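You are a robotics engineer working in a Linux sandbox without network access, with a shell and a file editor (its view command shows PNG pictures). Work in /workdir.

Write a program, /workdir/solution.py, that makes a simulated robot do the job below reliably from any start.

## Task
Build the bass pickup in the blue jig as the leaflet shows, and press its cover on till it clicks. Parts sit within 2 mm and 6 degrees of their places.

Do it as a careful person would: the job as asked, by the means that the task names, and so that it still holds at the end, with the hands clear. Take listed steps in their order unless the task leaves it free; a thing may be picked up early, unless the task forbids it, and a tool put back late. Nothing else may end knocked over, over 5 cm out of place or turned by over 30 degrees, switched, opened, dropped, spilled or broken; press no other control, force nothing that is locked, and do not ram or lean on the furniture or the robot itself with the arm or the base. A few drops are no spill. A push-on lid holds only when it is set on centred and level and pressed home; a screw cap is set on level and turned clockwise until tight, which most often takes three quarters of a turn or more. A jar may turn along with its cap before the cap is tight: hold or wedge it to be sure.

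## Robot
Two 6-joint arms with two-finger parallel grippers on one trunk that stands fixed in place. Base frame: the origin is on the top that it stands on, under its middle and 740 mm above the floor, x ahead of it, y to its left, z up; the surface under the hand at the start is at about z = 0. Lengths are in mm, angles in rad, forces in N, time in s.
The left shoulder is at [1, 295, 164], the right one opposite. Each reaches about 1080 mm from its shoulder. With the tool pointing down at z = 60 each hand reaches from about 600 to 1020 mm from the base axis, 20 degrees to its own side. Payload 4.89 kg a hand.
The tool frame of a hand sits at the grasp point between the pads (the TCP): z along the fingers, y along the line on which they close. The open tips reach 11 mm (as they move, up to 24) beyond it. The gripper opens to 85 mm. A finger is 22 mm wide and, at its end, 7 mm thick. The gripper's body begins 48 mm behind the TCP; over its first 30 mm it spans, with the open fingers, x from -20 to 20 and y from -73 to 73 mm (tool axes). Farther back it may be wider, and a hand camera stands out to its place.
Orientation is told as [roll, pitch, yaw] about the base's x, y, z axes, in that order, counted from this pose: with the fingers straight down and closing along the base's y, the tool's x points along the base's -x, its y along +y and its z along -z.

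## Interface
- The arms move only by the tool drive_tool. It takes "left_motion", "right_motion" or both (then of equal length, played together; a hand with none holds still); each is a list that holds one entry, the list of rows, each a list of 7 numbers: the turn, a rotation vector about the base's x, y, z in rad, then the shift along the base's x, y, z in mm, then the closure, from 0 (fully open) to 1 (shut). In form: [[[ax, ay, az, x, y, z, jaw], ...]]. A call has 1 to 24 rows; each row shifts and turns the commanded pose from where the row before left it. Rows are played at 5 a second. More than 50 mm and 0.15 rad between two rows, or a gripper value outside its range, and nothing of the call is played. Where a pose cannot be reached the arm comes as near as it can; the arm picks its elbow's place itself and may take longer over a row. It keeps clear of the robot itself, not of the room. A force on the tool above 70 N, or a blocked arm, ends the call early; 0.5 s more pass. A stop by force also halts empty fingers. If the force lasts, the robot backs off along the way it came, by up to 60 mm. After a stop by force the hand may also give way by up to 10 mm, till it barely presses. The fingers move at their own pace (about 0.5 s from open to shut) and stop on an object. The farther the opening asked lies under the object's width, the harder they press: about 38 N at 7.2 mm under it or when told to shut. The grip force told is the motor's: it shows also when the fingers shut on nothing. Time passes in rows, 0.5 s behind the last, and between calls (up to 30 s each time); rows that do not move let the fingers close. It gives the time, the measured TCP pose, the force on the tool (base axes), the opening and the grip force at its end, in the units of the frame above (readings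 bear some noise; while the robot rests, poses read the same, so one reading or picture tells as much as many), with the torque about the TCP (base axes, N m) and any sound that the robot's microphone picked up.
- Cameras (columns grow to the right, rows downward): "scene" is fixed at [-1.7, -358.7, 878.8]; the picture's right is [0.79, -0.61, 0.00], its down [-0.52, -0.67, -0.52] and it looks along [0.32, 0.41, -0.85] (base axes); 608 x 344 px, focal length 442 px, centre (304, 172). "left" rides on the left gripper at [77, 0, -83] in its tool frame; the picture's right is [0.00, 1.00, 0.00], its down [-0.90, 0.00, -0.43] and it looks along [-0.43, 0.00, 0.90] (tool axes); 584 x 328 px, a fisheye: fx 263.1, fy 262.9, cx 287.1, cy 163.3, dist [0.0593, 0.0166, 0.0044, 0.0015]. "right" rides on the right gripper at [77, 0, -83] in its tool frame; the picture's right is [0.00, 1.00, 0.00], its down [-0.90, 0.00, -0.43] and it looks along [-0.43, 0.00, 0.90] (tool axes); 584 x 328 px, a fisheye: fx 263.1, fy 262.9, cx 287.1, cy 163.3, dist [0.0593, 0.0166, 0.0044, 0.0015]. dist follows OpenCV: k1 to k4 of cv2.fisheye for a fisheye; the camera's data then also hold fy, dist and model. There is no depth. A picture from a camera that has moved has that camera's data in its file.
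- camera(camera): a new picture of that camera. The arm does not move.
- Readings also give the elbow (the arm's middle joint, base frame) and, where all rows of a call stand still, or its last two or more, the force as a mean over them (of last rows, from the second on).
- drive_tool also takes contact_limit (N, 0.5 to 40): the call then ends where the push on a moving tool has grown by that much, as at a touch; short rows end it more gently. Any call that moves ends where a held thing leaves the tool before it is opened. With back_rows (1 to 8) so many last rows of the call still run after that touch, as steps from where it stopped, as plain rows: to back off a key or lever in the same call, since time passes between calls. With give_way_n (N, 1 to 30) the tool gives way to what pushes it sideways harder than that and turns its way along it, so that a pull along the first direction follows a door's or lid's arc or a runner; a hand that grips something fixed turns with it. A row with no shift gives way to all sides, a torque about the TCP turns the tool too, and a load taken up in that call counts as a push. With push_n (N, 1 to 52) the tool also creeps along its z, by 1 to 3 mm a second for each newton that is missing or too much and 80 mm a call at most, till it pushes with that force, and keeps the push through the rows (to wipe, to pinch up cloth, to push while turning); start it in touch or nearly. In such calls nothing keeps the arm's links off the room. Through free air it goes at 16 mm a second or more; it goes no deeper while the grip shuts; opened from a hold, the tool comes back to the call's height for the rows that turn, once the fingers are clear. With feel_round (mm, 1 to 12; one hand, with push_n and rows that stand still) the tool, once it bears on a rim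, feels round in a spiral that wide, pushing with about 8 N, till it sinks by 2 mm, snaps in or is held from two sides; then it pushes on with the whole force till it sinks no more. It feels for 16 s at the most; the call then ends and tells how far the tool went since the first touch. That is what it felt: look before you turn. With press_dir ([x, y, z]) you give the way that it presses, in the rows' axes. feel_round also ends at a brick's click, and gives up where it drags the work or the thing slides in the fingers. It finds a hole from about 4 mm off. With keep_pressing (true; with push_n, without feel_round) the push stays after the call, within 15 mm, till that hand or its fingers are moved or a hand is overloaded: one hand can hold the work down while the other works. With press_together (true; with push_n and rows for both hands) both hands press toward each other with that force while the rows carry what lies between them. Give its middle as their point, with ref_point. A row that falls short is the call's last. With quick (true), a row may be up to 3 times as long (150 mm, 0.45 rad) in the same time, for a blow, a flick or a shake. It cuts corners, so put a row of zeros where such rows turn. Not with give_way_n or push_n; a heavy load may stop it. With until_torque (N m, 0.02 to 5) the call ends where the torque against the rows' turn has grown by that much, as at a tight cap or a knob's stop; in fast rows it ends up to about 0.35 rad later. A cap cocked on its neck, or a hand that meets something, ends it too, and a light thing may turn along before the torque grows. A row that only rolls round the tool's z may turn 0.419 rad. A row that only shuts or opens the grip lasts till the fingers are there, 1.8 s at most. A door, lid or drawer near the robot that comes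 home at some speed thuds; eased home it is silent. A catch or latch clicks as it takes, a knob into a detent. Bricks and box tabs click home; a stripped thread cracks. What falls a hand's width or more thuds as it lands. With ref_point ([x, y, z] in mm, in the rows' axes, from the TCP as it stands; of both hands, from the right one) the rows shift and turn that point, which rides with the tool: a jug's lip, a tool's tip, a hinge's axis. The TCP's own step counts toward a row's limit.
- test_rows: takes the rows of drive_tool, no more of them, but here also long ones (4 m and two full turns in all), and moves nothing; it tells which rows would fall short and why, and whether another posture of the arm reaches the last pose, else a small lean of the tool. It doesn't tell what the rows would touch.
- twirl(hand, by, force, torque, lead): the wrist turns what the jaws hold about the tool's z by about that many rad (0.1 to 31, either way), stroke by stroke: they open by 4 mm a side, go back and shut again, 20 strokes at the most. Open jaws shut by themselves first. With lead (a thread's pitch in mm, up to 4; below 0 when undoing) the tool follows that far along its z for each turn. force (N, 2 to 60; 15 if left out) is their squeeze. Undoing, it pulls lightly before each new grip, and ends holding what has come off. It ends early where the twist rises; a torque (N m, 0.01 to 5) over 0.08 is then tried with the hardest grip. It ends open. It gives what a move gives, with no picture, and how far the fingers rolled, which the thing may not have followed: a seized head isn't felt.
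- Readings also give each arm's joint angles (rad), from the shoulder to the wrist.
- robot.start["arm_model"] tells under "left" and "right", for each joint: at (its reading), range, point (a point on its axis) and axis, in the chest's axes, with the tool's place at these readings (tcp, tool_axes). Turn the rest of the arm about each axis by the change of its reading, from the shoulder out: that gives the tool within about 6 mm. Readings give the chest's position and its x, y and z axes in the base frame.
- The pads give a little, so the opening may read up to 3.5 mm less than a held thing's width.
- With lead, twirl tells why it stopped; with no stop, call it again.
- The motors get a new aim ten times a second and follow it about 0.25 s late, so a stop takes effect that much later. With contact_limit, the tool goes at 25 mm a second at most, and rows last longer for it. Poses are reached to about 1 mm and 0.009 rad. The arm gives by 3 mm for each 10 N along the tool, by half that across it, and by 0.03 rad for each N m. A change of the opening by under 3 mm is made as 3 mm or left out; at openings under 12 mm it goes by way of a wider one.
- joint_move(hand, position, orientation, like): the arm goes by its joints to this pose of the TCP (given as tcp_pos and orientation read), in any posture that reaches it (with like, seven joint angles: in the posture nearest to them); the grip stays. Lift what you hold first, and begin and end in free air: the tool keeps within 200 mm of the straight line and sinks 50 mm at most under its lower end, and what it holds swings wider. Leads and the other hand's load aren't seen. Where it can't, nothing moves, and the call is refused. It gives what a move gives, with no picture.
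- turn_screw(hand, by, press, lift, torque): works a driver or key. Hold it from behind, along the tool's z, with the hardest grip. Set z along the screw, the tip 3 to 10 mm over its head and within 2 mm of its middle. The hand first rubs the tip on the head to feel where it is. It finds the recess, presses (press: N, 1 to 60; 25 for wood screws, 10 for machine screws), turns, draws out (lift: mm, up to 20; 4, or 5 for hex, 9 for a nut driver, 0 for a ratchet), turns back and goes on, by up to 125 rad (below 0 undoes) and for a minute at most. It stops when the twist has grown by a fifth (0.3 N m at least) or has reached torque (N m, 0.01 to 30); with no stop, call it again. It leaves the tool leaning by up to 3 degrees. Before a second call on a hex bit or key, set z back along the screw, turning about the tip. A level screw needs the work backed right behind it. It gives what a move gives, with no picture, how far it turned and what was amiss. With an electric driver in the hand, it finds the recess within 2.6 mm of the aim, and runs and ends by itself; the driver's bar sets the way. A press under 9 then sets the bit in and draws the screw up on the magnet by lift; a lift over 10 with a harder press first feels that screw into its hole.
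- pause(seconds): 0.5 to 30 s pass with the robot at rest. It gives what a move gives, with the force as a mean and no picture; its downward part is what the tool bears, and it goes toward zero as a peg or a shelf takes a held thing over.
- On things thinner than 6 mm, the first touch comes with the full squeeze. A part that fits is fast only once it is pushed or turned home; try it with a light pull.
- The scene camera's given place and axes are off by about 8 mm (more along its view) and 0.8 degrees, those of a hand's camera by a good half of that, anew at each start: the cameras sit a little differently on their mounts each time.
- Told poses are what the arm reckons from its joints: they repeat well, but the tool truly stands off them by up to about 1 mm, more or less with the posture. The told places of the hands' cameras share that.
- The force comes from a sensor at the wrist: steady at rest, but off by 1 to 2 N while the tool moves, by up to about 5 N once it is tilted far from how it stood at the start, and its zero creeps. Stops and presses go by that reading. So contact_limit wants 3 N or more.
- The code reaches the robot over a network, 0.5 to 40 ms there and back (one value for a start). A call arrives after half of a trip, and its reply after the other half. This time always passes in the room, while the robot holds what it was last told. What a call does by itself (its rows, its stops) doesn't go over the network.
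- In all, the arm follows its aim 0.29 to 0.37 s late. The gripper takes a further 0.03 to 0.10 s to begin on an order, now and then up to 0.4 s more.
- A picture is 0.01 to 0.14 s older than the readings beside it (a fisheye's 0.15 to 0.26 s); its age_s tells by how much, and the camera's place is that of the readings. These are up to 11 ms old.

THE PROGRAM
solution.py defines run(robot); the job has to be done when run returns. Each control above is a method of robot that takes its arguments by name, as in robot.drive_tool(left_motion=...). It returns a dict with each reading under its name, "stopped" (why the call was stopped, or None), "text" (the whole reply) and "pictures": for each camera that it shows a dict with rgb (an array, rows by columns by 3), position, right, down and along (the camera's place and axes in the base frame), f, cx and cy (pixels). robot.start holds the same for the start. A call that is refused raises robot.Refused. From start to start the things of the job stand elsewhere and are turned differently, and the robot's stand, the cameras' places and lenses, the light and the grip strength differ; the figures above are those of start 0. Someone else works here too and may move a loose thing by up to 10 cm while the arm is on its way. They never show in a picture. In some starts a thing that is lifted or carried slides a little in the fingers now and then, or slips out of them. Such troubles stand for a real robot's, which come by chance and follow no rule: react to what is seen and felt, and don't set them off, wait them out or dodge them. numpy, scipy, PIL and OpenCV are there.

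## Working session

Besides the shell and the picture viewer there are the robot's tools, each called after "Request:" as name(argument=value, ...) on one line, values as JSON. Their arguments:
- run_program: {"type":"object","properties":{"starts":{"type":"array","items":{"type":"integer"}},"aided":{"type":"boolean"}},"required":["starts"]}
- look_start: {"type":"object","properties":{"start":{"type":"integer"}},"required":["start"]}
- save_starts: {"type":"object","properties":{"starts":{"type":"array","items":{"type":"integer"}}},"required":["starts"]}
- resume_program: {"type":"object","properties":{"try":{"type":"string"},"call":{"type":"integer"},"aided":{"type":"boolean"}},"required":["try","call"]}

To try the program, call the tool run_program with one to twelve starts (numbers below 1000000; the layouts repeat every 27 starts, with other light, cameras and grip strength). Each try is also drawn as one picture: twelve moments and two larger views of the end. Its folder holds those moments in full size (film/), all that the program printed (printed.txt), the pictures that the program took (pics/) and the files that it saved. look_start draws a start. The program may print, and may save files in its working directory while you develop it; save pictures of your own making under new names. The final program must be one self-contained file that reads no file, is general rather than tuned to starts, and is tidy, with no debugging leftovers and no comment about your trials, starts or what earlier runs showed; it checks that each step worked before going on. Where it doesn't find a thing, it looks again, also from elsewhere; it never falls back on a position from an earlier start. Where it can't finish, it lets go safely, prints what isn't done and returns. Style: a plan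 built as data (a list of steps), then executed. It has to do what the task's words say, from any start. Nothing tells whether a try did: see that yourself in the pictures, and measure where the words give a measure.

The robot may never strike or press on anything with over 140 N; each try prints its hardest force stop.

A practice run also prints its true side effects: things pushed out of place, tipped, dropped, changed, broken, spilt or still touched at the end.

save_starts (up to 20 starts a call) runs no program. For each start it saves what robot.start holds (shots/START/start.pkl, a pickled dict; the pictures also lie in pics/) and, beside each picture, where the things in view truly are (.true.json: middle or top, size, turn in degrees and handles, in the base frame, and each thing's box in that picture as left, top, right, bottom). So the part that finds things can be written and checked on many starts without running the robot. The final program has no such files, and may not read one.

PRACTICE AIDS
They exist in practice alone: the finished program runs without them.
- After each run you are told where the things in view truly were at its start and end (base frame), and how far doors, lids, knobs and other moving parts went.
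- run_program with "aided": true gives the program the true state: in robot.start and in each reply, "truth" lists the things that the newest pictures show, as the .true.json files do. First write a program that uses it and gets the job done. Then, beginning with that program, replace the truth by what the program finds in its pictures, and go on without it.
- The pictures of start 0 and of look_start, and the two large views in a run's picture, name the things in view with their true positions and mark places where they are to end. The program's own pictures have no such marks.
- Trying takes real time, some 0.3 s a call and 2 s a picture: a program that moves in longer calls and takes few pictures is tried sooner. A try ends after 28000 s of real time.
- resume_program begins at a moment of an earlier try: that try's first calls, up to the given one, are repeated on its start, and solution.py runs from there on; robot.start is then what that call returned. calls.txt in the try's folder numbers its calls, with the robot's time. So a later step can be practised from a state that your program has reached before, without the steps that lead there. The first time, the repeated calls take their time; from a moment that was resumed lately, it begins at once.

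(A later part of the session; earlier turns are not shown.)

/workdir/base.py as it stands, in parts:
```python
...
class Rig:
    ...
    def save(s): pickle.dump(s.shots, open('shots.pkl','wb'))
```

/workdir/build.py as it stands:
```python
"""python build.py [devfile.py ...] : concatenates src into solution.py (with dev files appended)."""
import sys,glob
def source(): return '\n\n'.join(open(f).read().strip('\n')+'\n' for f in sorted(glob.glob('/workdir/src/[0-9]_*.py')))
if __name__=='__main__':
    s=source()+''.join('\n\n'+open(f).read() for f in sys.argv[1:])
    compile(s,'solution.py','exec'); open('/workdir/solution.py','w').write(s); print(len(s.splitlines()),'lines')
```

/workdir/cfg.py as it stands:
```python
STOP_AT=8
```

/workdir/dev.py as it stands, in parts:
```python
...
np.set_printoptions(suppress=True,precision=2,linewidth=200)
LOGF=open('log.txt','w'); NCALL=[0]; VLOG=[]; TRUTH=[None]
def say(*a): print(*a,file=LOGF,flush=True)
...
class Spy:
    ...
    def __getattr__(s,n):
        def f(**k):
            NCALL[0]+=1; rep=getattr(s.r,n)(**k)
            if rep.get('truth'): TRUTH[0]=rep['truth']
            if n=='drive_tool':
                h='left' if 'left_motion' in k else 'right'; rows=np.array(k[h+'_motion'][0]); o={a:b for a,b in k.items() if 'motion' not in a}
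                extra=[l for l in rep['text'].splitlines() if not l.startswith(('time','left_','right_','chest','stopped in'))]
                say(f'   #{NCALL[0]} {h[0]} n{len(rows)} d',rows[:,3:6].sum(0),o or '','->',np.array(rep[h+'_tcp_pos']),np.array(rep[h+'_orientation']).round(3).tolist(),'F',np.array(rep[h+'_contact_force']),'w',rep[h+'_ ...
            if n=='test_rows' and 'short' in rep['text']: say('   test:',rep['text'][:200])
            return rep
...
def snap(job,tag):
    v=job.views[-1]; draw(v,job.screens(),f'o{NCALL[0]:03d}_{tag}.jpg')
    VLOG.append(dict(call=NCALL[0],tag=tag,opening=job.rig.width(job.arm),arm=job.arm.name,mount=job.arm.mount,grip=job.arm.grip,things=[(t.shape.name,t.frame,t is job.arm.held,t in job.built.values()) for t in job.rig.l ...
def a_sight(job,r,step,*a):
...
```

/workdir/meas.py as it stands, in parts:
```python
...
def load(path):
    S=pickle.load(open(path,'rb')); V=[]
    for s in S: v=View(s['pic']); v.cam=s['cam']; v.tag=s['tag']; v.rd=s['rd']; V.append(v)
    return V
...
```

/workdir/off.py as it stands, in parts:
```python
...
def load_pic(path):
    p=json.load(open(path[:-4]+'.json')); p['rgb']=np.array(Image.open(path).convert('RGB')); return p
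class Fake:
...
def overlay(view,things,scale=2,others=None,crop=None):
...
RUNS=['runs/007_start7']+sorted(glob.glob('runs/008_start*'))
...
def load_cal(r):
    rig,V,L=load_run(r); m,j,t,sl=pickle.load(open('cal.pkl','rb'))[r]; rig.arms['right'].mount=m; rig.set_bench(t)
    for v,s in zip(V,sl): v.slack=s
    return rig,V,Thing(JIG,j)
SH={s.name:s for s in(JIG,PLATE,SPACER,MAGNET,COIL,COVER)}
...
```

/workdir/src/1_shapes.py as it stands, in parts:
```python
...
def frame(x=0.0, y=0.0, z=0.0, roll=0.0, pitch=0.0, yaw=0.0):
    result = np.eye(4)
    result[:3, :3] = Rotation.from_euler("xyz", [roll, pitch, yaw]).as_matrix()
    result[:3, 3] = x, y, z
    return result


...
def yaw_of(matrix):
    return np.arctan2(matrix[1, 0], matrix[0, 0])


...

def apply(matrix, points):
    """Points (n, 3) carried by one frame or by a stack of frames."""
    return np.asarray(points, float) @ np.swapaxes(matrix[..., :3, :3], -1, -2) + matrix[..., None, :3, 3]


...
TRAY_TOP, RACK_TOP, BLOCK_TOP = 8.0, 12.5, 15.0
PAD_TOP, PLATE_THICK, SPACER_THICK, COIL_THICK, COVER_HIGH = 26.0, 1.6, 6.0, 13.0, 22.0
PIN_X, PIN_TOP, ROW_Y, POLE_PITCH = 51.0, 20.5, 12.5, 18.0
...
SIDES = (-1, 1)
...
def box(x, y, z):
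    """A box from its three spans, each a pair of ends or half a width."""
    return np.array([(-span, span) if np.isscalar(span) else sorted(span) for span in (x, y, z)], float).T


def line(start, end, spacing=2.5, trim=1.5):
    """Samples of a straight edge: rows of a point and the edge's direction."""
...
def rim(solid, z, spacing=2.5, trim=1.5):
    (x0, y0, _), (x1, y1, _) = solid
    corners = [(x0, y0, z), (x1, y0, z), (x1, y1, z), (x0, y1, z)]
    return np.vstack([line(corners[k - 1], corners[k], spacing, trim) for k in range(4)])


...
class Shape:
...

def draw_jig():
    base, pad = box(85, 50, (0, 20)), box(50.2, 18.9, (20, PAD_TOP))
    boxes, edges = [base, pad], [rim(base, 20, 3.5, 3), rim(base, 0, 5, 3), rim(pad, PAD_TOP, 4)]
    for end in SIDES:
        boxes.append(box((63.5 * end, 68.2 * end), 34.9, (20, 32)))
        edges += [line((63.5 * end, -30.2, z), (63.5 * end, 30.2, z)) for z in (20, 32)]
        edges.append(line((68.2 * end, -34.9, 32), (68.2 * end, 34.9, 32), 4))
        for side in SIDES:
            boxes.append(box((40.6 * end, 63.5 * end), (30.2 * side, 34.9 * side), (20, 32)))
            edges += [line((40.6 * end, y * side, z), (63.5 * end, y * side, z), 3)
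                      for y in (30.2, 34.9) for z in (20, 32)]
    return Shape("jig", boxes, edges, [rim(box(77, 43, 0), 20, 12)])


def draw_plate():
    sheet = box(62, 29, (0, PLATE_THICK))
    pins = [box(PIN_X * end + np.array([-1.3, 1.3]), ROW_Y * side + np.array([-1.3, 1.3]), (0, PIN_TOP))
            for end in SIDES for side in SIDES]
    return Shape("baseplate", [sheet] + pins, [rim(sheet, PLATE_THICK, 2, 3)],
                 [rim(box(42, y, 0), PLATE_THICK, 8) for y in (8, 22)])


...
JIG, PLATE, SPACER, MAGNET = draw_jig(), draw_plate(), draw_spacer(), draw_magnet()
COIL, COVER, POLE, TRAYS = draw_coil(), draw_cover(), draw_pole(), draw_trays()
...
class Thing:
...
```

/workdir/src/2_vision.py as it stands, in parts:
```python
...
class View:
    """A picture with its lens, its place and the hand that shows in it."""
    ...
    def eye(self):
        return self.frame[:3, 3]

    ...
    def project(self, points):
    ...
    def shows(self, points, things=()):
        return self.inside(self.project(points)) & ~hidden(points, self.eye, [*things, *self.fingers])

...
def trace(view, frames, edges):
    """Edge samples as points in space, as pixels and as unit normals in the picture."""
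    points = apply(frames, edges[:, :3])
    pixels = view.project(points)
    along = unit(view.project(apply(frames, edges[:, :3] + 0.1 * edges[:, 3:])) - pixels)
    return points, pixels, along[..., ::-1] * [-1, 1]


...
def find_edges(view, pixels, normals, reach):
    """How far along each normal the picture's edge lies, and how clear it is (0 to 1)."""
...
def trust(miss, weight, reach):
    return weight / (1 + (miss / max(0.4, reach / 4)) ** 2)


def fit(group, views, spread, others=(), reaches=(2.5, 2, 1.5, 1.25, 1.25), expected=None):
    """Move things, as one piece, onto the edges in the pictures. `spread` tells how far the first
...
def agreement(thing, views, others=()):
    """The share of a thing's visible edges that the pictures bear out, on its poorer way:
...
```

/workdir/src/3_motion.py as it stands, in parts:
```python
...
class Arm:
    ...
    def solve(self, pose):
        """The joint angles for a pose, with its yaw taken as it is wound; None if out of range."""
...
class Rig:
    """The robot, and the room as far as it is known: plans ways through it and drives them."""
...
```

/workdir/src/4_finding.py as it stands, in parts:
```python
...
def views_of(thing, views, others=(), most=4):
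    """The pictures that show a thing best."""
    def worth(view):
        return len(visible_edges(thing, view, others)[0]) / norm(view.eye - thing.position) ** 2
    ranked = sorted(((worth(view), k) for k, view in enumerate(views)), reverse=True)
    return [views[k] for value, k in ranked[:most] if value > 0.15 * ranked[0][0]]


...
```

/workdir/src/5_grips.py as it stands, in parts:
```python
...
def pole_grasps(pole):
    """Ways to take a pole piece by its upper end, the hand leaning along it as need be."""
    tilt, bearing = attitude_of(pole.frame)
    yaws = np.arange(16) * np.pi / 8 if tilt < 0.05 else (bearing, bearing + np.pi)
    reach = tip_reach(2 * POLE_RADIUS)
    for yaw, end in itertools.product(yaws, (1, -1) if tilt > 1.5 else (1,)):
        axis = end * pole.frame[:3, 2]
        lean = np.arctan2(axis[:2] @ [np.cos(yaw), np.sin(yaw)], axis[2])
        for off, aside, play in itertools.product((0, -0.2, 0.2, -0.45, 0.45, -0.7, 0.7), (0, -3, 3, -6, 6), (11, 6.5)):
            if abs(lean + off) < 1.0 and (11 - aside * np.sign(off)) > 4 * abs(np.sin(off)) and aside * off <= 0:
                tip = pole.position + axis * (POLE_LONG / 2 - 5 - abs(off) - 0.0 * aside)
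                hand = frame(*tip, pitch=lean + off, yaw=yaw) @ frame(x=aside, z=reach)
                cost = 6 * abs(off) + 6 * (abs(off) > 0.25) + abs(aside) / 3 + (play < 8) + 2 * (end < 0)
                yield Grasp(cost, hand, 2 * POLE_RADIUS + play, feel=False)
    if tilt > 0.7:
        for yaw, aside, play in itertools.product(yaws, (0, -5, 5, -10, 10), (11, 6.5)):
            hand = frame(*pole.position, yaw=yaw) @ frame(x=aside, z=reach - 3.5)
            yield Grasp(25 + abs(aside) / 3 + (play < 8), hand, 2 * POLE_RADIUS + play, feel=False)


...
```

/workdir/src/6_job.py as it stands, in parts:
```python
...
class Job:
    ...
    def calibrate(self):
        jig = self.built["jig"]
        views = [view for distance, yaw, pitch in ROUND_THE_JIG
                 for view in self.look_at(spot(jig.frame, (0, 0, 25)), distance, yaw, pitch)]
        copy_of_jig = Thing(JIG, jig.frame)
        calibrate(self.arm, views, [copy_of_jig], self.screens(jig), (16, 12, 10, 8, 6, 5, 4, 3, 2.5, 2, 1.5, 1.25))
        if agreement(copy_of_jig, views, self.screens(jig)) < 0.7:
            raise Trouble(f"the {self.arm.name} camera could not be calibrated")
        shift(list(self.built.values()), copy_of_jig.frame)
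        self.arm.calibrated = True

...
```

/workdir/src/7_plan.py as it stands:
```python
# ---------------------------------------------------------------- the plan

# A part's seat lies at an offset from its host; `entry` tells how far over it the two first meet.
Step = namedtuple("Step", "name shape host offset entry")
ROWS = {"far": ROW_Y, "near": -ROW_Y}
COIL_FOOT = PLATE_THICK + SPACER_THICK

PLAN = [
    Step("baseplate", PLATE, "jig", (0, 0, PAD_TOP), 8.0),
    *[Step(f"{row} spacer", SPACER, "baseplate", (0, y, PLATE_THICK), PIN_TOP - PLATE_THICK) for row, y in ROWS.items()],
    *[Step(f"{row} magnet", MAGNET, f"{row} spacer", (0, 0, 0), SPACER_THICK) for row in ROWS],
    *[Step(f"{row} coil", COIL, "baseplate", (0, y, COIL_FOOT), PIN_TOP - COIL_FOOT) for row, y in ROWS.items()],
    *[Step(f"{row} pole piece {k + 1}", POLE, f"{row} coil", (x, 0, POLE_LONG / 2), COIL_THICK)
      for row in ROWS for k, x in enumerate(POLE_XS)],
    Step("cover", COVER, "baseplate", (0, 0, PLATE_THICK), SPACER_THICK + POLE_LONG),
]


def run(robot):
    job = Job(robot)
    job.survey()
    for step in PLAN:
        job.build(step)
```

```bash
cd /workdir && ls runs/009_start0 && sed -e "s/\['[^]]*joints allow[^]]*\]//" runs/009_start0/log.txt | cut -c1-260 | tail -50; sed -n 52,85p src/2_vision.py >/dev/null; sed -n 25,60p src/2_vision.py; cat off.py
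```

```text
calls.txt
film
film.png
log.txt
o068_confirm.jpg
o077_sight.jpg
o079_sight.jpg
o087_seat.jpg
pics
printed.txt
solution.py
state00.pkl
vlog.pkl
   magnet [256.82 340.35  14.35  -0.08  -0.08  89.83] 0
   pole piece [ 250.28 -133.97   17.5     0.      0.      0.  ] 0.49
   pole piece [ 198.28 -186.82    9.5     0.      0.      0.  ] 0.47
   pole piece [267.28  27.35   9.5    0.     0.     0.  ] 0.44
   pole piece [239.13  27.35   9.5    0.     0.     0.  ] 0.42
   pole piece [ 164.28 -204.15    9.5     0.      0.      0.  ] 0.4
   pole piece [343.46  22.53   9.5    0.     0.     0.  ] 0.4
   pole piece [ 187.13 -119.65   17.5     0.      0.      0.  ] 0.39
   pole piece [ 257.31 -218.32    9.5     0.      0.      0.  ] 0.34
   pole piece [ 291.78   20.03   10.6     0.     29.79 -110.26] 0.27
   pole piece [  64.13 -203.65    9.5     0.      0.      0.  ] 0.23
== 0 baseplate after call 65 t=108.3 cpu=34
   #67 r n16 d [ 53.5  205.03 -29.89]  -> [410.5 339.1  78.1] [-0.007, -0.007, 1.576] F [-0.5 -0.9  0.1] w 69.9  ["right joints allow a turn about the tool's z of: [3.665, -2.443]"]
 grasp right cost 1.7 [410.33 340.6   31.98  -0.34  -0.2   90.1 ] 70.0 False
 confirm #68 baseplate True [410.31 340.58  15.82  -0.34  -0.31  90.02] 0.86
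   #69 r n1 d [ -0.09   0.18 -19.58]  -> [410.8 339.3  58.2] [-0.005, -0.005, 1.569] F [0.3 0.  0.4] w 69.9  ["right joints allow a turn about the tool's z of: [3.665, -2.443]"]
   #70 r n4 d [ -0.05   0.3  -16.11] {'contact_limit': 5} -> [410.8 339.6  42.2] [-0.005, -0.005, 1.569] F [0.6 0.2 0.7] w 69.9  ["right joints allow a turn about the tool's z of: [3.665, -2.443]"]
   #71 r n8 d [-0.08  0.22 -9.11] {'contact_limit': 4} -> [411.  339.8  33.4] [-0.005, -0.005, 1.569] F [ 0.5 -0.3  0.4] w 69.9  ["right joints allow a turn about the tool's z of: [3.665, -2.443]"]
   #72 r n1 d [0. 0. 0.]  -> [411.  339.8  33.4] [-0.007, -0.005, 1.569] F [0.1 0.  0.3] w 58.0  ["right joints allow a turn about the tool's z of: [3.665, -2.443]"]
   #73 r n3 d [0. 0. 8.]  -> [410.8 339.6  41. ] [-0.005, -0.005, 1.569] F [ 0.3 -0.1 -1.5] w 58.0  ["right joints allow a turn about the tool's z of: [3.665, -2.443]"]
   #74 r n3 d [ 0.  0. 32.]  -> [410.8 339.8  73.6] [-0.007, -0.005, 1.569] F [-1.  -0.8 -1.2] w 58.0  ["right joints allow a turn about the tool's z of: [3.665, -2.443]"]
   #76 r n9 d [ -99.94 -205.52    7.31]  -> [310.  134.2  80.4] [0.0, -0.005, 1.569] F [-0.3 -0.5 -0.7] w 58.0  ["right joints allow a turn about the tool's z of: [3.665, -2.269]"]
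 sight #77 grip [  0.49   0.34 -17.87   0.21   0.83  -0.24] ag 0.99 jig [310.43 135.83   0.38  -0.37   0.29 -90.04] 0.63 off seat [  0.75  -0.52  36.02  -0.3    0.85 179.64]
   #78 r n5 d [  0.46   0.39 -22.14]  -> [310.8 134.2  58.3] [0.0, -0.021, 1.573] F [-0.3 -0.5 -0.7] w 58.0  ["right joints allow a turn about the tool's z of: [3.665, -2.269]"]
 sight #79 grip [  0.57   0.34 -17.84   0.31   0.91  -0.24] ag 1.0 jig [310.21 135.44   0.34  -0.39   0.26 -89.95] 0.76 off seat [  0.18   0.68  14.29  -0.26   0.03 179.81]
   #80 r n3 d [-0.21 -0.34 -4.08] {'contact_limit': 4} -> [311.  134.2  54. ] [0.0, -0.019, 1.573] F [-0.4 -1.  -1.2] w 58.0  ["right joints allow a turn about the tool's z of: [3.665, -2.269]"]
   #81 r n15 d [ -0.05   0.04 -10.97] {'contact_limit': 4} -> [310.8 134.1  46.9] [-0.004, -0.014, 1.573] F [-0.6  0.5  0.9] w 58.0 STOP ["right joints allow a turn about the tool's z of: [3.665, -2.269]"]
   #82 r n6 d [-0.02  0.01 -3.74] {'contact_limit': 6} -> [310.7 134.2  46.4] [-0.002, -0.018, 1.574] F [-0.9 -0.8  6. ] w 58.0  ["right joints allow a turn about the tool's z of: [3.665, -2.269]"]
 insert True height 2.24 lowest 0.0
   #83 r n2 d [0. 0. 0.]  -> [310.7 134.2  46.4] [-0.003, -0.016, 1.574] F [-0.2 -0.1  0.8] w 66.3  ["right joints allow a turn about the tool's z of: [3.665, -2.269]"]
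   #84 r n3 d [ 0.  0. 10.]  -> [310.8 134.2  53. ] [-0.003, -0.018, 1.574] F [ 0.3 -1.2  0. ] w 66.3  ["right joints allow a turn about the tool's z of: [3.665, -2.269]"]
   #85 r n1 d [ 0.  0. 18.]  -> [310.8 134.2  71.2] [-0.003, -0.018, 1.574] F [ 0.2  0.2 -0.1] w 66.3  ["right joints allow a turn about the tool's z of: [3.665, -2.269]"]
   #86 r n3 d [ 0.  0. 20.]  -> [310.7 134.2  91.8] [0.004, -0.023, 1.574] F [-0.4 -0.5 -0.2] w 85.1  ["right joints allow a turn about the tool's z of: [3.665, -2.269]"]
 seat #87 False [ 0.25  0.18  0.03  0.   -0.    0.09] 0.53
Traceback (most recent call last):
  File "solution.py", line 1608, in run
    else: _run(spy)
          ~~~~^^^^^
  File "solution.py", line 1507, in run
    job.build(step)
    ~~~~~~~~~^^^^^^
  File "solution.py", line 1597, in build
    return _build(job,step)
  File "solution.py", line 1482, in build
    self.place(step)
    ~~~~~~~~~~^^^^^^
  File "solution.py", line 1473, in place
    raise Trouble(f"the {thing.shape.name} is not in its seat")
<run_path>.Trouble: the baseplate is not in its seat

            self.fingers = [Thing(Shape("fingers", grown), self.hand)]

    @property
    def frame(self):
        return self.told if self.arm is None else self.told @ self.arm.mount @ self.slack

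    @property
    def eye(self):
        return self.frame[:3, 3]

    def middle(self):
        """The point of the bench in the middle of the part of the picture that no finger hides."""
        way = self.frame[:3, :3] @ [0, -0.15, 1]
        return self.eye - way * self.eye[2] / min(way[2], -0.5)

    def project(self, points):
        place = self.frame
        local = (points - place[:3, 3]) @ place[:3, :3]
        aside = np.hypot(local[..., 0], local[..., 1]) + 1e-9
        angle = np.arctan2(aside, local[..., 2])
        if self.bend is None:
            radius = np.tan(np.minimum(angle, 1.4))
        else:
            radius = angle * (1 + angle ** 2 * np.polyval(self.bend[::-1], angle ** 2))
        return local[..., :2] * (radius / aside)[..., None] * self.focal + self.centre

    def inside(self, pixels, border=4):
        size = np.array(self.rgb.shape[1::-1])
        within = ((pixels > border) & (pixels < size - 1 - border)).all(-1)
        return within if self.bend is None else within & (norm(pixels - self.centre, axis=-1) < 300)

    def shows(self, points, things=()):
        return self.inside(self.project(points)) & ~hidden(points, self.eye, [*things, *self.fingers])

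    def sample(self, pixels, image=None, how=cv2.INTER_LINEAR):
        """The picture's values at a table of pixels."""
"""offline helpers"""
import pickle,json,glob,time,sys
import build
from PIL import Image
exec(build.source())
np.set_printoptions(suppress=True,precision=2,linewidth=160)
def load_pic(path):
    p=json.load(open(path[:-4]+'.json')); p['rgb']=np.array(Image.open(path).convert('RGB')); return p
class Fake:
    class Refused(Exception): pass
    def __init__(s,start):
        s.start=start; s.rd=dict(start); s.rd['text']=''; s.rd['stopped']=None
    def test_rows(s,**k): return {'text':''}
    def drive_tool(s,**k):
        for n in('left','right'):
            for r in k.get(n+'_motion',[[]])[0]:
                F=frame(*s.rd[n+'_tcp_pos'],*s.rd[n+'_orientation']); F[:3,3]+=r[3:6]; F[:3,:3]=Rotation.from_rotvec(r[:3]).as_matrix()@F[:3,:3]
                p=pose_of(F); s.rd[n+'_tcp_pos']=p[:3]; s.rd[n+'_orientation']=p[3:]; s.rd[n+'_width']=85*(1-r[6])
        return dict(s.rd)
def truth(s):
    seen={}
    for c in ['scene','left','right']:
        for t in json.load(open(f'shots/{s}/pics/000_{c}.true.json'))['things']: seen[(t['name'],tuple(t['centre']))]=t
    return list(seen.values())
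def load_run(folder):
    L=pickle.load(open(folder+'/log.pkl','rb')); st=L['start']
    st['pictures']={c:load_pic(f'{folder}/pics/000_{c}.png') for c in('left','right','scene')}
    rig=Rig(Fake(st)); files=[f for f in sorted(glob.glob(folder+'/pics/*.png')) if '/000_' not in f]
    views=[]
    for f,(tag,name,w) in zip(files,L['log']):
        v=View(load_pic(f),rig.arms[name],w); v.tag=tag; v.file=f; views.append(v)
    rig.set_bench(L['bench'])
    return rig,views,L
def overlay(view,things,scale=2,others=None,crop=None):
    im=cv2.resize(view.rgb.clip(0,255).astype(np.uint8),None,fx=scale,fy=scale,interpolation=cv2.INTER_CUBIC)
    for t in things:
        e,pl=visible_edges(t,view,things if others is None else others)
        if len(e):
            for p in view.project(apply(pl,e[:,:3])): cv2.circle(im,tuple(int(x) for x in np.round((p+.5)*scale-.5)),1 if scale>2 else 0,(255,0,255) if t.shape is not POLE else (0,255,0),-1)
    if crop is not None:
        c=(view.project(np.array(crop[0],float))*scale).astype(int); h=int(crop[1]*scale)
        im=np.pad(im,((h,h),(h,h),(0,0))); c=np.clip(c,0,[im.shape[1]-2*h-1,im.shape[0]-2*h-1]); im=im[c[1]:c[1]+2*h,c[0]:c[0]+2*h]
    return im
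def sheet(ims,out,cols):
    h,w=max(i.shape[0] for i in ims),max(i.shape[1] for i in ims); M=np.zeros((h*((len(ims)+cols-1)//cols),w*cols,3),np.uint8)
    for k,i in enumerate(ims): M[h*(k//cols):h*(k//cols)+i.shape[0],w*(k%cols):w*(k%cols)+i.shape[1]]=i
    Image.fromarray(M).save(out)
RUNS=['runs/007_start7']+sorted(glob.glob('runs/008_start*'))
def num(r): return int(r.split('start')[-1])
def load_cal(r):
    rig,V,L=load_run(r); m,j,t,sl=pickle.load(open('cal.pkl','rb'))[r]; rig.arms['right'].mount=m; rig.set_bench(t)
    for v,s in zip(V,sl): v.slack=s
    return rig,V,Thing(JIG,j)
SH={s.name:s for s in(JIG,PLATE,SPACER,MAGNET,COIL,COVER)}
def load_parts(r):
    rig,V,jig=load_cal(r); K=[Thing(SH[n],f) for n,f in pickle.load(open('parts.pkl','rb'))[r]]
    return rig,V,K
def true_poles(r): return [t for t in truth(num(r)%27) if 'pole' in t['name']]
```

View /workdir/runs/009_start0/o087_seat.jpg

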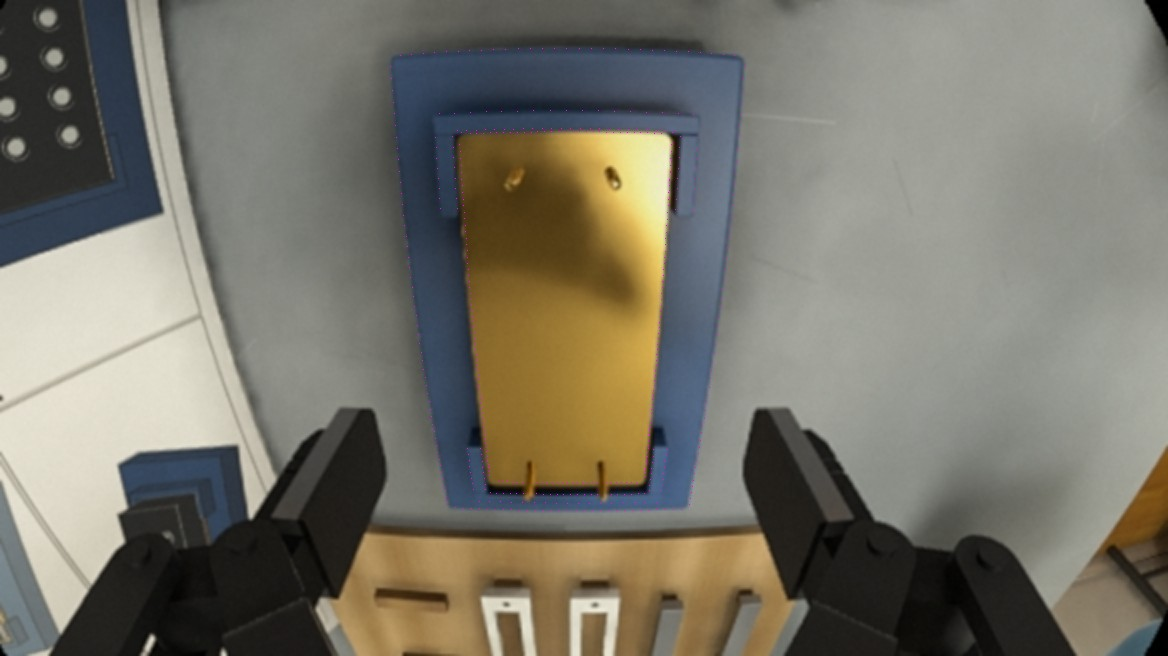

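View /workdir/runs/009_start0/o079_sight.jpg

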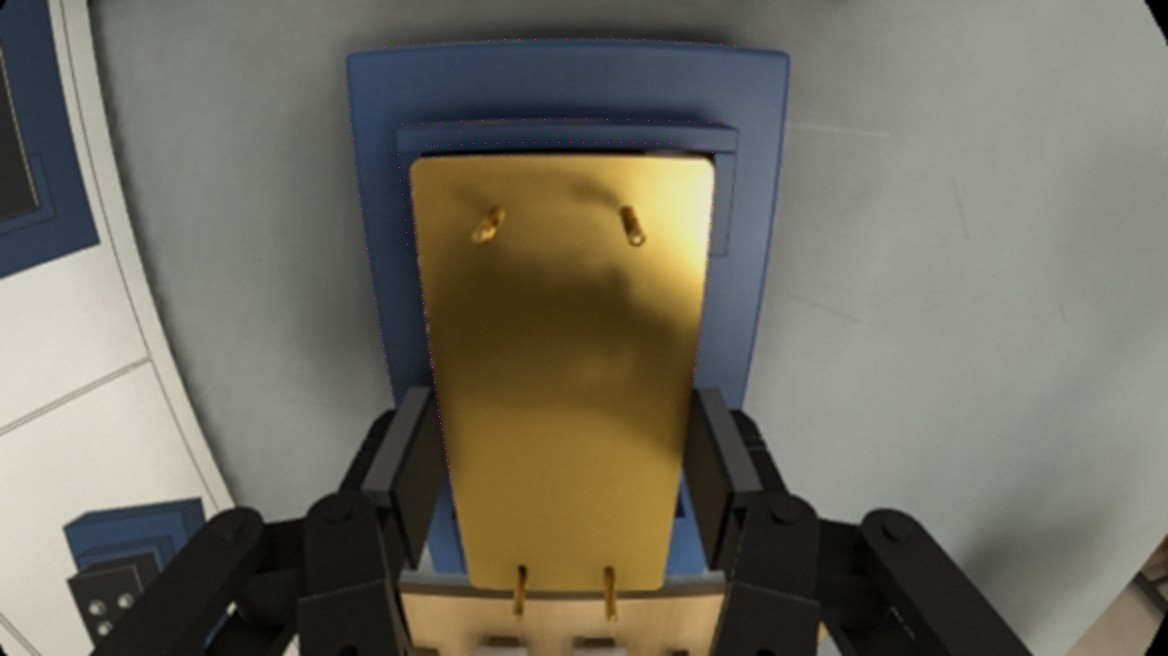

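```bash
cd /workdir && cat > offrun.py <<'E'
from off import *
SH.update({'pole piece':POLE})
def load_v(folder):
    """views of a dev run with the things as the program believed them"""
    L=pickle.load(open(folder+'/vlog.pkl','rb'))
    st=pickle.load(open('shots/0/start.pkl','rb'))
    st['pictures']={c:load_pic(f'{folder}/pics/000_{c}.png') for c in('left','right','scene')} if glob.glob(folder+'/pics/000_left.png') else st['pictures']
    return L,st
def view_of(folder,e,rig):
    f=glob.glob(f"{folder}/pics/{e['call']:03d}_{e['arm']}.png")[0]
    arm=copy.copy(rig.arms[e['arm']]); arm.mount=e['mount']
    v=View(load_pic(f),arm,e['opening'])
    T=[Thing(SH[n],f) for n,f,h,b in e['things']]
    for t,(n,f,h,b) in zip(T,e['things']): t.held,t.built=h,b
    return v,T
def P(f): return np.r_[f[:3,3],np.degrees(Rotation.from_matrix(f[:3,:3]).as_euler('xyz'))]
E
ls runs/009_start0/pics | tr '\n' ' '; cat > t8.py <<'E'
from offrun import *
d='runs/009_start0'
L,st=load_v(d); rig=Rig(Fake(pickle.load(open('shots/0/start.pkl','rb'))))
print([(e['call'],e['tag']) for e in L])
e=L[-1]; v,T=view_of(d,e,rig)
jig=T[0]; pl=[t for t in T if t.shape is PLATE][0]
print(P(jig.frame),P(pl.frame))
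for z in (0,1,2,3):
    p=Thing(PLATE,pl.frame@frame(z=z)); fit([p],[v],(2,2,3,.01,.01,.02),[jig]); print(z,P(inv(jig.frame)@p.frame),agreement(p,[v],[jig]))
print(agreement(jig,[v],[p]))
Image.fromarray(overlay(v,[jig,p],4)[150:1100,700:1600]).save('v/a.png')
E
python t8.py
```

```text
000_left.json 000_left.png 000_right.json 000_right.png 000_scene.json 000_scene.png 008_right.json 008_right.png 011_right.json 011_right.png 015_right.json 015_right.png 018_right.json 018_right.png 023_right.json 023_right.png 027_right.json 027_right.png 030_right.json 030_right.png 034_right.json 034_right.png 037_right.json 037_right.png 041_right.json 041_right.png 044_right.json 044_right.png 047_right.json 047_right.png 051_right.json 051_right.png 054_right.json 054_right.png 057_right.json 057_right.png 061_right.json 061_right.png 064_right.json 064_right.png 068_right.json 068_right.png 071_right.json 071_right.png 077_right.json 077_right.png 080_right.json 080_right.png 091_right.json 091_right.png 093_right.json 093_right.png 103_right.json 103_right.png [(68, 'confirm'), (77, 'sight'), (79, 'sight'), (87, 'seat')]Traceback (most recent call last):
  File "/workdir/t8.py", line 5, in <module>
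    e=L[-1]; v,T=view_of(d,e,rig)
                 ~~~~~~~^^^^^^^^^
  File "/workdir/offrun.py", line 10, in view_of
    f=glob.glob(f"{folder}/pics/{e['call']:03d}_{e['arm']}.png")[0]
      ~~~~~~~~~~~~~~~~~~~~~~~~~~~~~~~~~~~~~~~~~~~~~~~~~~~~~~~~~~^^^
IndexError: list index out of range
```

```bash
cd /workdir && cut -c1-150 runs/009_start0/calls.txt | sed -n '1,6p;60,95p'; cat runs/009_start0/pics/103_right.json; ls -la runs/009_start0/pics | head; du -sh runs
```

```text
1 2.6 s drive_tool
2 5.2 s drive_tool
3 7.3 s drive_tool
4 7.4 s test_rows
5 10.3 s drive_tool
6 10.3 s camera
60 71.4 s drive_tool
61 71.4 s camera
62 101.4 s test_rows
63 107.0 s drive_tool
64 108.3 s drive_tool
65 108.3 s camera
66 108.6 s test_rows
67 112.5 s drive_tool
68 112.6 s camera
69 113.6 s drive_tool
70 115.1 s drive_tool
71 117.5 s drive_tool
72 119.3 s drive_tool
73 120.6 s drive_tool
74 121.9 s drive_tool
75 122.0 s test_rows
76 124.5 s drive_tool
77 124.5 s camera
78 126.4 s drive_tool
79 126.4 s camera
80 127.8 s drive_tool
81 131.0 s drive_tool
82 132.9 s drive_tool
83 135.1 s drive_tool
84 136.4 s drive_tool
85 137.3 s drive_tool
86 138.6 s drive_tool
87 138.6 s camera
{"position": [311.4, 55.6, 173.7], "right": [-1.0, -0.0041, 0.0019], "down": [-0.0028, 0.8921, 0.4517], "along": [-0.0036, 0.4517, -0.8921], "f": 263.1, "cx": 287.1, "cy": 163.3, "fy": 262.9, "dist": [0.0593, 0.0166, 0.0044, 0.0015], "model": "fisheye", "age_s": 0.18}total 6432
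drwxr-xr-x 2 agent agent   4096 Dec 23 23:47 .
drwxr-xr-x 4 agent agent   4096 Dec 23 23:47 ..
-rw-r--r-- 1 agent agent    267 Jan  1  1970 000_left.json
-rw-r--r-- 1 agent agent 303702 Jan  1  1970 000_left.png
-rw-r--r-- 1 agent agent    267 Jan  1  1970 000_right.json
-rw-r--r-- 1 agent agent 242407 Jan  1  1970 000_right.png
-rw-r--r-- 1 agent agent    195 Jan  1  1970 000_scene.json
-rw-r--r-- 1 agent agent 382721 Jan  1  1970 000_scene.png
-rw-r--r-- 1 agent agent    267 Jan  1  1970 008_right.json
210M	runs
```

```bash
cd /workdir && python - <<'E'
s=open('offrun.py').read()
s=s.replace('''    f=glob.glob(f"{folder}/pics/{e['call']:03d}_{e['arm']}.png")[0]
''','''    if 'pic' in e:
        arm=copy.copy(rig.arms[e['arm']]); arm.mount=e['mount']; p=dict(e['pic']); p['rgb']=cv2.imdecode(p['rgb'],1); v=View(p,arm,e['opening'])
        T=[Thing(SH[n],f) for n,f,h,b in e['things']]
        for t,(n,f,h,b) in zip(T,e['things']): t.held,t.built=h,b
        return v,T
    cams=[int(l.split()[0]) for l in open(folder+'/calls.txt') if 'camera' in l]
    f=[x for x in sorted(glob.glob(folder+'/pics/*.png')) if '/000_' not in x][cams.index(e['call'])]
''')
open('offrun.py','w').write(s)
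E
python t8.py
```

```text
[(68, 'confirm'), (77, 'sight'), (79, 'sight'), (87, 'seat')]
[310.32 135.92   0.42  -0.3    0.23 -90.02] [310.64 135.57  26.45  -0.3    0.23 -89.93]
0 [ 0.51  0.51 28.34  0.22 -0.11  0.09] 0.9818181818181818
1 [ 0.51  0.51 28.35  0.21 -0.11  0.1 ] 0.9818181818181818
2 [ 0.51  0.51 28.37  0.21 -0.12  0.09] 0.9818181818181818
3 [ 0.52  0.51 28.39  0.21 -0.14  0.09] 0.9818181818181818
0.6727091409945792
```

View /workdir/v/a.png

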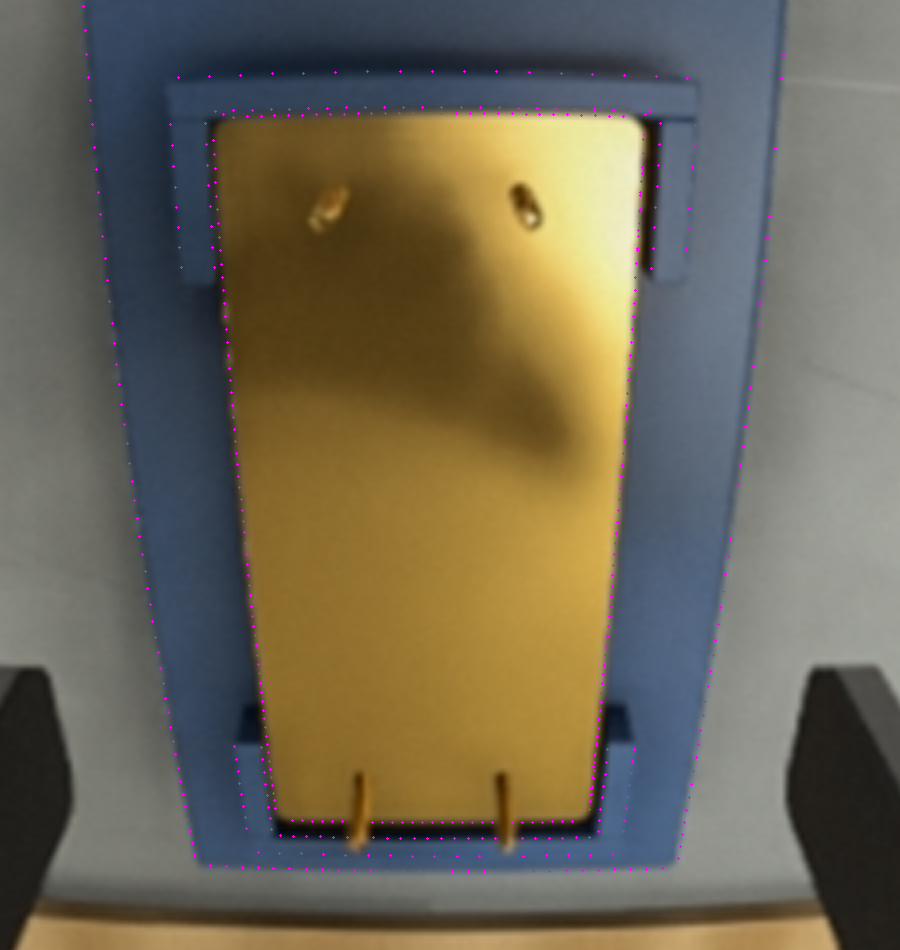

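```bash
cd /workdir && cat > t9.py <<'E'
from off import *
def edge_offsets(cases,groups,reaches=(2.5,2,1.5,1.25)):
    """cases: (thing, views, others); groups: name -> list of (edge samples, outward dir)"""
    for name,parts in groups.items():
        d=np.zeros(2)
        for reach in reaches:
            M=np.eye(2)*.3; b=np.zeros(2); n=0
            for th,V,O in cases:
                for v in V:
                    for E,out in parts:
                        E=E.copy(); out=np.array(out,float)*np.ones((len(E),1)); ok=v.shows(apply(th.frame,E[:,:3]+[0,0,.3]+.3*out*0),O+[th]); 
                        E[:,:3]+=out*d[0]+np.array([0,0,d[1]])
                        if not ok.any(): continue
                        E=E[ok]; out=out[ok]
                        pts,px,nr=trace(v,th.frame,E); miss,w=find_edges(v,px,nr,reach)
                        sl=np.stack([((v.project(pts+.01*ax)-px)*nr).sum(1)/.01 for ax in(out@th.frame[:3,:3].T,np.array([0,0,1.]))],1)
                        W=sl.T*trust(miss,w,reach); M+=W@sl; b+=W@miss; n+=w.sum()
            d+=np.linalg.solve(M,b)
        print(f'{name:22s} out {d[0]:+.2f} up {d[1]:+.2f}  n={n:.0f} sd',np.sqrt(np.diag(np.linalg.inv(M))))
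def xs(x,y0,y1,z): return [(line((x*e,y0,z),(x*e,y1,z)),(e,0,0)) for e in SIDES]
def ys(y,x0,x1,z): return [(line((x0*e,y*s,z),(x1*e,y*s,z)),(0,s,0)) for e in SIDES for s in SIDES]
if __name__=='__main__':
    C=[]
    for r in RUNS:
        rig,V,jig=load_cal(r); C.append((jig,views_of(jig,V,(),7),[]))
    for wz in (32,34):
      print(wz)
      edge_offsets(C,{'base x':xs(85,-45,45,20),'base y':ys(50,0,80,20),'pad x':xs(50.2,-17,17,wz-6),'pad y':ys(18.9,0,48,wz-6),
      'wall in x':xs(63.5,-28,28,wz),'wall out x':xs(68.2,-33,33,wz),'wall in y':ys(30.2,42,62,wz),'wall out y':ys(34.9,42,66,wz),'foot in x':xs(63.5,-28,28,20),'foot in y':ys(30.2,42,62,20),'foot out y':ys(34.9,42,62,20)})
E
python t9.py
```

```text
32
base x                 out +0.14 up -0.06  n=4948 sd [0.03 0.06]
base y                 out +0.12 up -0.33  n=9506 sd [0.02 0.05]
pad x                  out -0.35 up +0.86  n=2151 sd [0.03 0.09]
pad y                  out -0.24 up +0.56  n=5584 sd [0.01 0.06]
wall in x              out -0.26 up +0.26  n=3333 sd [0.03 0.07]
wall out x             out -0.53 up +0.77  n=3285 sd [0.03 0.07]
wall in y              out -0.14 up +0.26  n=2444 sd [0.02 0.08]
wall out y             out -0.35 up +0.68  n=2677 sd [0.02 0.09]
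foot in x              out -0.24 up +0.81  n=3181 sd [0.03 0.09]
foot in y              out +0.06 up +0.26  n=2018 sd [0.04 0.14]
foot out y             out -0.58 up +0.14  n=421 sd [0.07 0.28]
34
base x                 out +0.14 up -0.06  n=4948 sd [0.03 0.06]
base y                 out +0.12 up -0.33  n=9506 sd [0.02 0.05]
pad x                  out -0.35 up -1.13  n=2151 sd [0.03 0.09]
pad y                  out -0.24 up -1.39  n=5587 sd [0.01 0.06]
wall in x              out -0.27 up -1.71  n=3326 sd [0.03 0.07]
wall out x             out -0.54 up -1.20  n=3276 sd [0.03 0.07]
wall in y              out -0.14 up -1.73  n=2439 sd [0.02 0.08]
wall out y             out -0.37 up -1.18  n=2672 sd [0.02 0.09]
foot in x              out -0.24 up +0.81  n=3181 sd [0.03 0.09]
foot in y              out +0.06 up +0.26  n=2018 sd [0.04 0.14]
foot out y             out -0.58 up +0.14  n=421 sd [0.07 0.28]
```

```bash
cd /workdir && python - <<'E'
import re
s=open('src/1_shapes.py').read()
s=s.replace("PAD_TOP, PLATE_THICK, SPACER_THICK, COIL_THICK, COVER_HIGH = 26.0, 1.6, 6.0, 13.0, 22.0","PLATE_SEAT, PLATE_THICK, SPACER_THICK, COIL_THICK, COVER_HIGH = 28.0, 2.0, 6.0, 13.0, 22.0")
a=s.index("def draw_jig"); b=s.index("def draw_plate")
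s=s[:a]+'''def draw_jig():
    base, pad, top = box(85.1, 50.1, (0, 20)), box(49.9, 18.7, (20, 26.7)), 32.5
    boxes, edges = [base, pad], [rim(base, 20, 3.5, 3), rim(base, 0, 5, 3), rim(pad, pad[1, 2], 4)]
    for end in SIDES:
        boxes.append(box((63.3 * end, 67.7 * end), 34.6, (20, top)))
        edges += [line((63.3 * end, -30.1, z), (63.3 * end, 30.1, z)) for z in (20.5, top)]
        edges.append(line((67.7 * end, -34.6, top), (67.7 * end, 34.6, top), 4))
        for side in SIDES:
            boxes.append(box((40.6 * end, 63.3 * end), (30.1 * side, 34.6 * side), (20, top)))
            edges += [line((40.6 * end, y * side, z), (63.3 * end, y * side, z), 3)
                      for y in (30.1, 34.6) for z in (20.2, top)]
    return Shape("jig", boxes, edges, [rim(box(77, 43, 0), 20, 12)])


'''+s[b:]
s=s.replace('''def apply(matrix, points):''','''def levelled(matrix, z=0.0):
    return frame(*matrix[:2, 3], z, yaw=yaw_of(matrix))


def apply(matrix, points):''')
open('src/1_shapes.py','w').write(s)
s=open('src/7_plan.py').read()
s=s.replace('(0, 0, PAD_TOP), 8.0','(0, 0, PLATE_SEAT), 6.0')
open('src/7_plan.py','w').write(s)
s=open('src/6_job.py').read()
s=s.replace("copy_of_jig = Thing(JIG, jig.frame)","copy_of_jig = Thing(JIG, levelled(jig.frame))")
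open('src/6_job.py','w').write(s)
s=open('src/5_grips.py').read()
s=s.replace(" - 0.0 * aside","")
open('src/5_grips.py','w').write(s)
s=open('dev.py').read()
s=s.replace("'chest','stopped in'))]","'chest','stopped in','right joints','left joints'))]")
s=s.replace("""            if rep.get('truth')""","""            if n=='camera': LASTPIC[0]=rep['pictures'][k['camera']]
            if rep.get('truth')""")
s=s.replace("TRUTH=[None]","TRUTH=[None]; LASTPIC=[None]")
s=s.replace("VLOG.append(dict(call=NCALL[0],","VLOG.append(dict(pic={**LASTPIC[0],'rgb':cv2.imencode('.jpg',np.asarray(LASTPIC[0]['rgb'],np.uint8),[1,97])[1]},call=NCALL[0],")
s=s.replace("'F',np.array(rep[h+'_contact_force']),","'F',np.array(rep[h+'_contact_force']),'T',np.array(rep[h+'_torque']),")
open('dev.py','w').write(s)
E
grep -n PAD_TOP src/*; echo "STOP_AT=9" > cfg.py; python build.py dev.py cfg.py
```

```text
1619 lines
```

Request:
run_program(starts=[0])

```text
start 0: the program ran to its end; ended at 239 s after 167 calls; force stops 0; side effects: none; picture: runs/010_start0/film.png
truly, at the start (base frame, mm): blue pickup jig middle [310.0, 135.0, 17.0], turned -90.0 degrees; brass baseplate middle [410.0, 340.0, 25.0], turned -90.0 degrees; white spacer frame middle [297.0, 340.0, 18.0], turned -90.0 degrees; grey magnet bar middle [215.0, 340.0, 18.0], turned -90.0 degrees; copper-wound coil middle [303.0, -70.0, 15.0], turned -90.0 degrees; white spacer frame middle [341.0, 340.0, 18.0], turned -90.0 degrees; grey magnet bar middle [257.0, 340.0, 18.0], turned -90.0 degrees; copper-wound coil middle [355.0, -70.0, 15.0], turned -90.0 degrees; steel pole piece middle [239.0, 27.0, 10.0], turned 98.0 degrees; steel pole piece middle [267.0, 27.0, 10.0], turned 48.0 degrees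; steel pole piece middle [63.0, -203.0, 10.0], turned -16.0 degrees; steel pole piece middle [187.0, -120.0, 18.0], turned -76.0 degrees; steel pole piece middle [258.0, -219.0, 10.0], turned 32.0 degrees; steel pole piece middle [291.0, 19.0, 10.0], turned 91.0 degrees; steel pole piece middle [343.0, 22.0, 10.0], turned -42.0 degrees; steel pole piece middle [164.0, -204.0, 10.0], turned 15.0 degrees
truly, at the end (base frame, mm): blue pickup jig middle [310.0, 135.0, 17.0], turned -90.0 degrees; brass baseplate middle [311.0, 135.0, 38.0], turned -90.0 degrees; white spacer frame middle [298.0, 135.0, 34.0], turned -90.0 degrees; grey magnet bar middle [215.0, 340.0, 18.0], turned -90.0 degrees; copper-wound coil middle [303.0, -70.0, 15.0], turned -90.0 degrees; white spacer frame middle [324.0, 135.0, 34.0], turned -90.0 degrees; grey magnet bar middle [324.0, 136.0, 34.0], turned -89.0 degrees; copper-wound coil middle [355.0, -70.0, 15.0], turned -90.0 degrees; steel pole piece middle [239.0, 27.0, 10.0], turned 98.0 degrees; steel pole piece middle [267.0, 27.0, 10.0], turned 48.0 degrees; steel pole piece middle [63.0, -203.0, 10.0], turned -16.0 degrees; steel pole piece middle [187.0, -120.0, 18.0], turned -76.0 degrees; steel pole piece middle [258.0, -219.0, 10.0], turned 32.0 degrees; steel pole piece middle [291.0, 19.0, 10.0], turned 91.0 degrees; steel pole piece middle [343.0, 22.0, 10.0], turned -42.0 degrees; steel pole piece middle [164.0, -204.0, 10.0], turned 15.0 degrees
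py", line 1484, in build
    if not self.take(thing, lambda arm, grip: True):
           ~~~~~~~~~^^^^^^^^^^^^^^^^^^^^^^^^^^^^^^^
  File "solution.py", line 1366, in take
    self.check_hold()
    ~~~~~~~~~~~~~~~^^
  File "solution.py", line 1381, in check_hold
    raise Trouble(f"the {self.arm.held.shape.name} slipped out of the fingers")
<run_path>.Trouble: the magnet slipped out of the fingers
```

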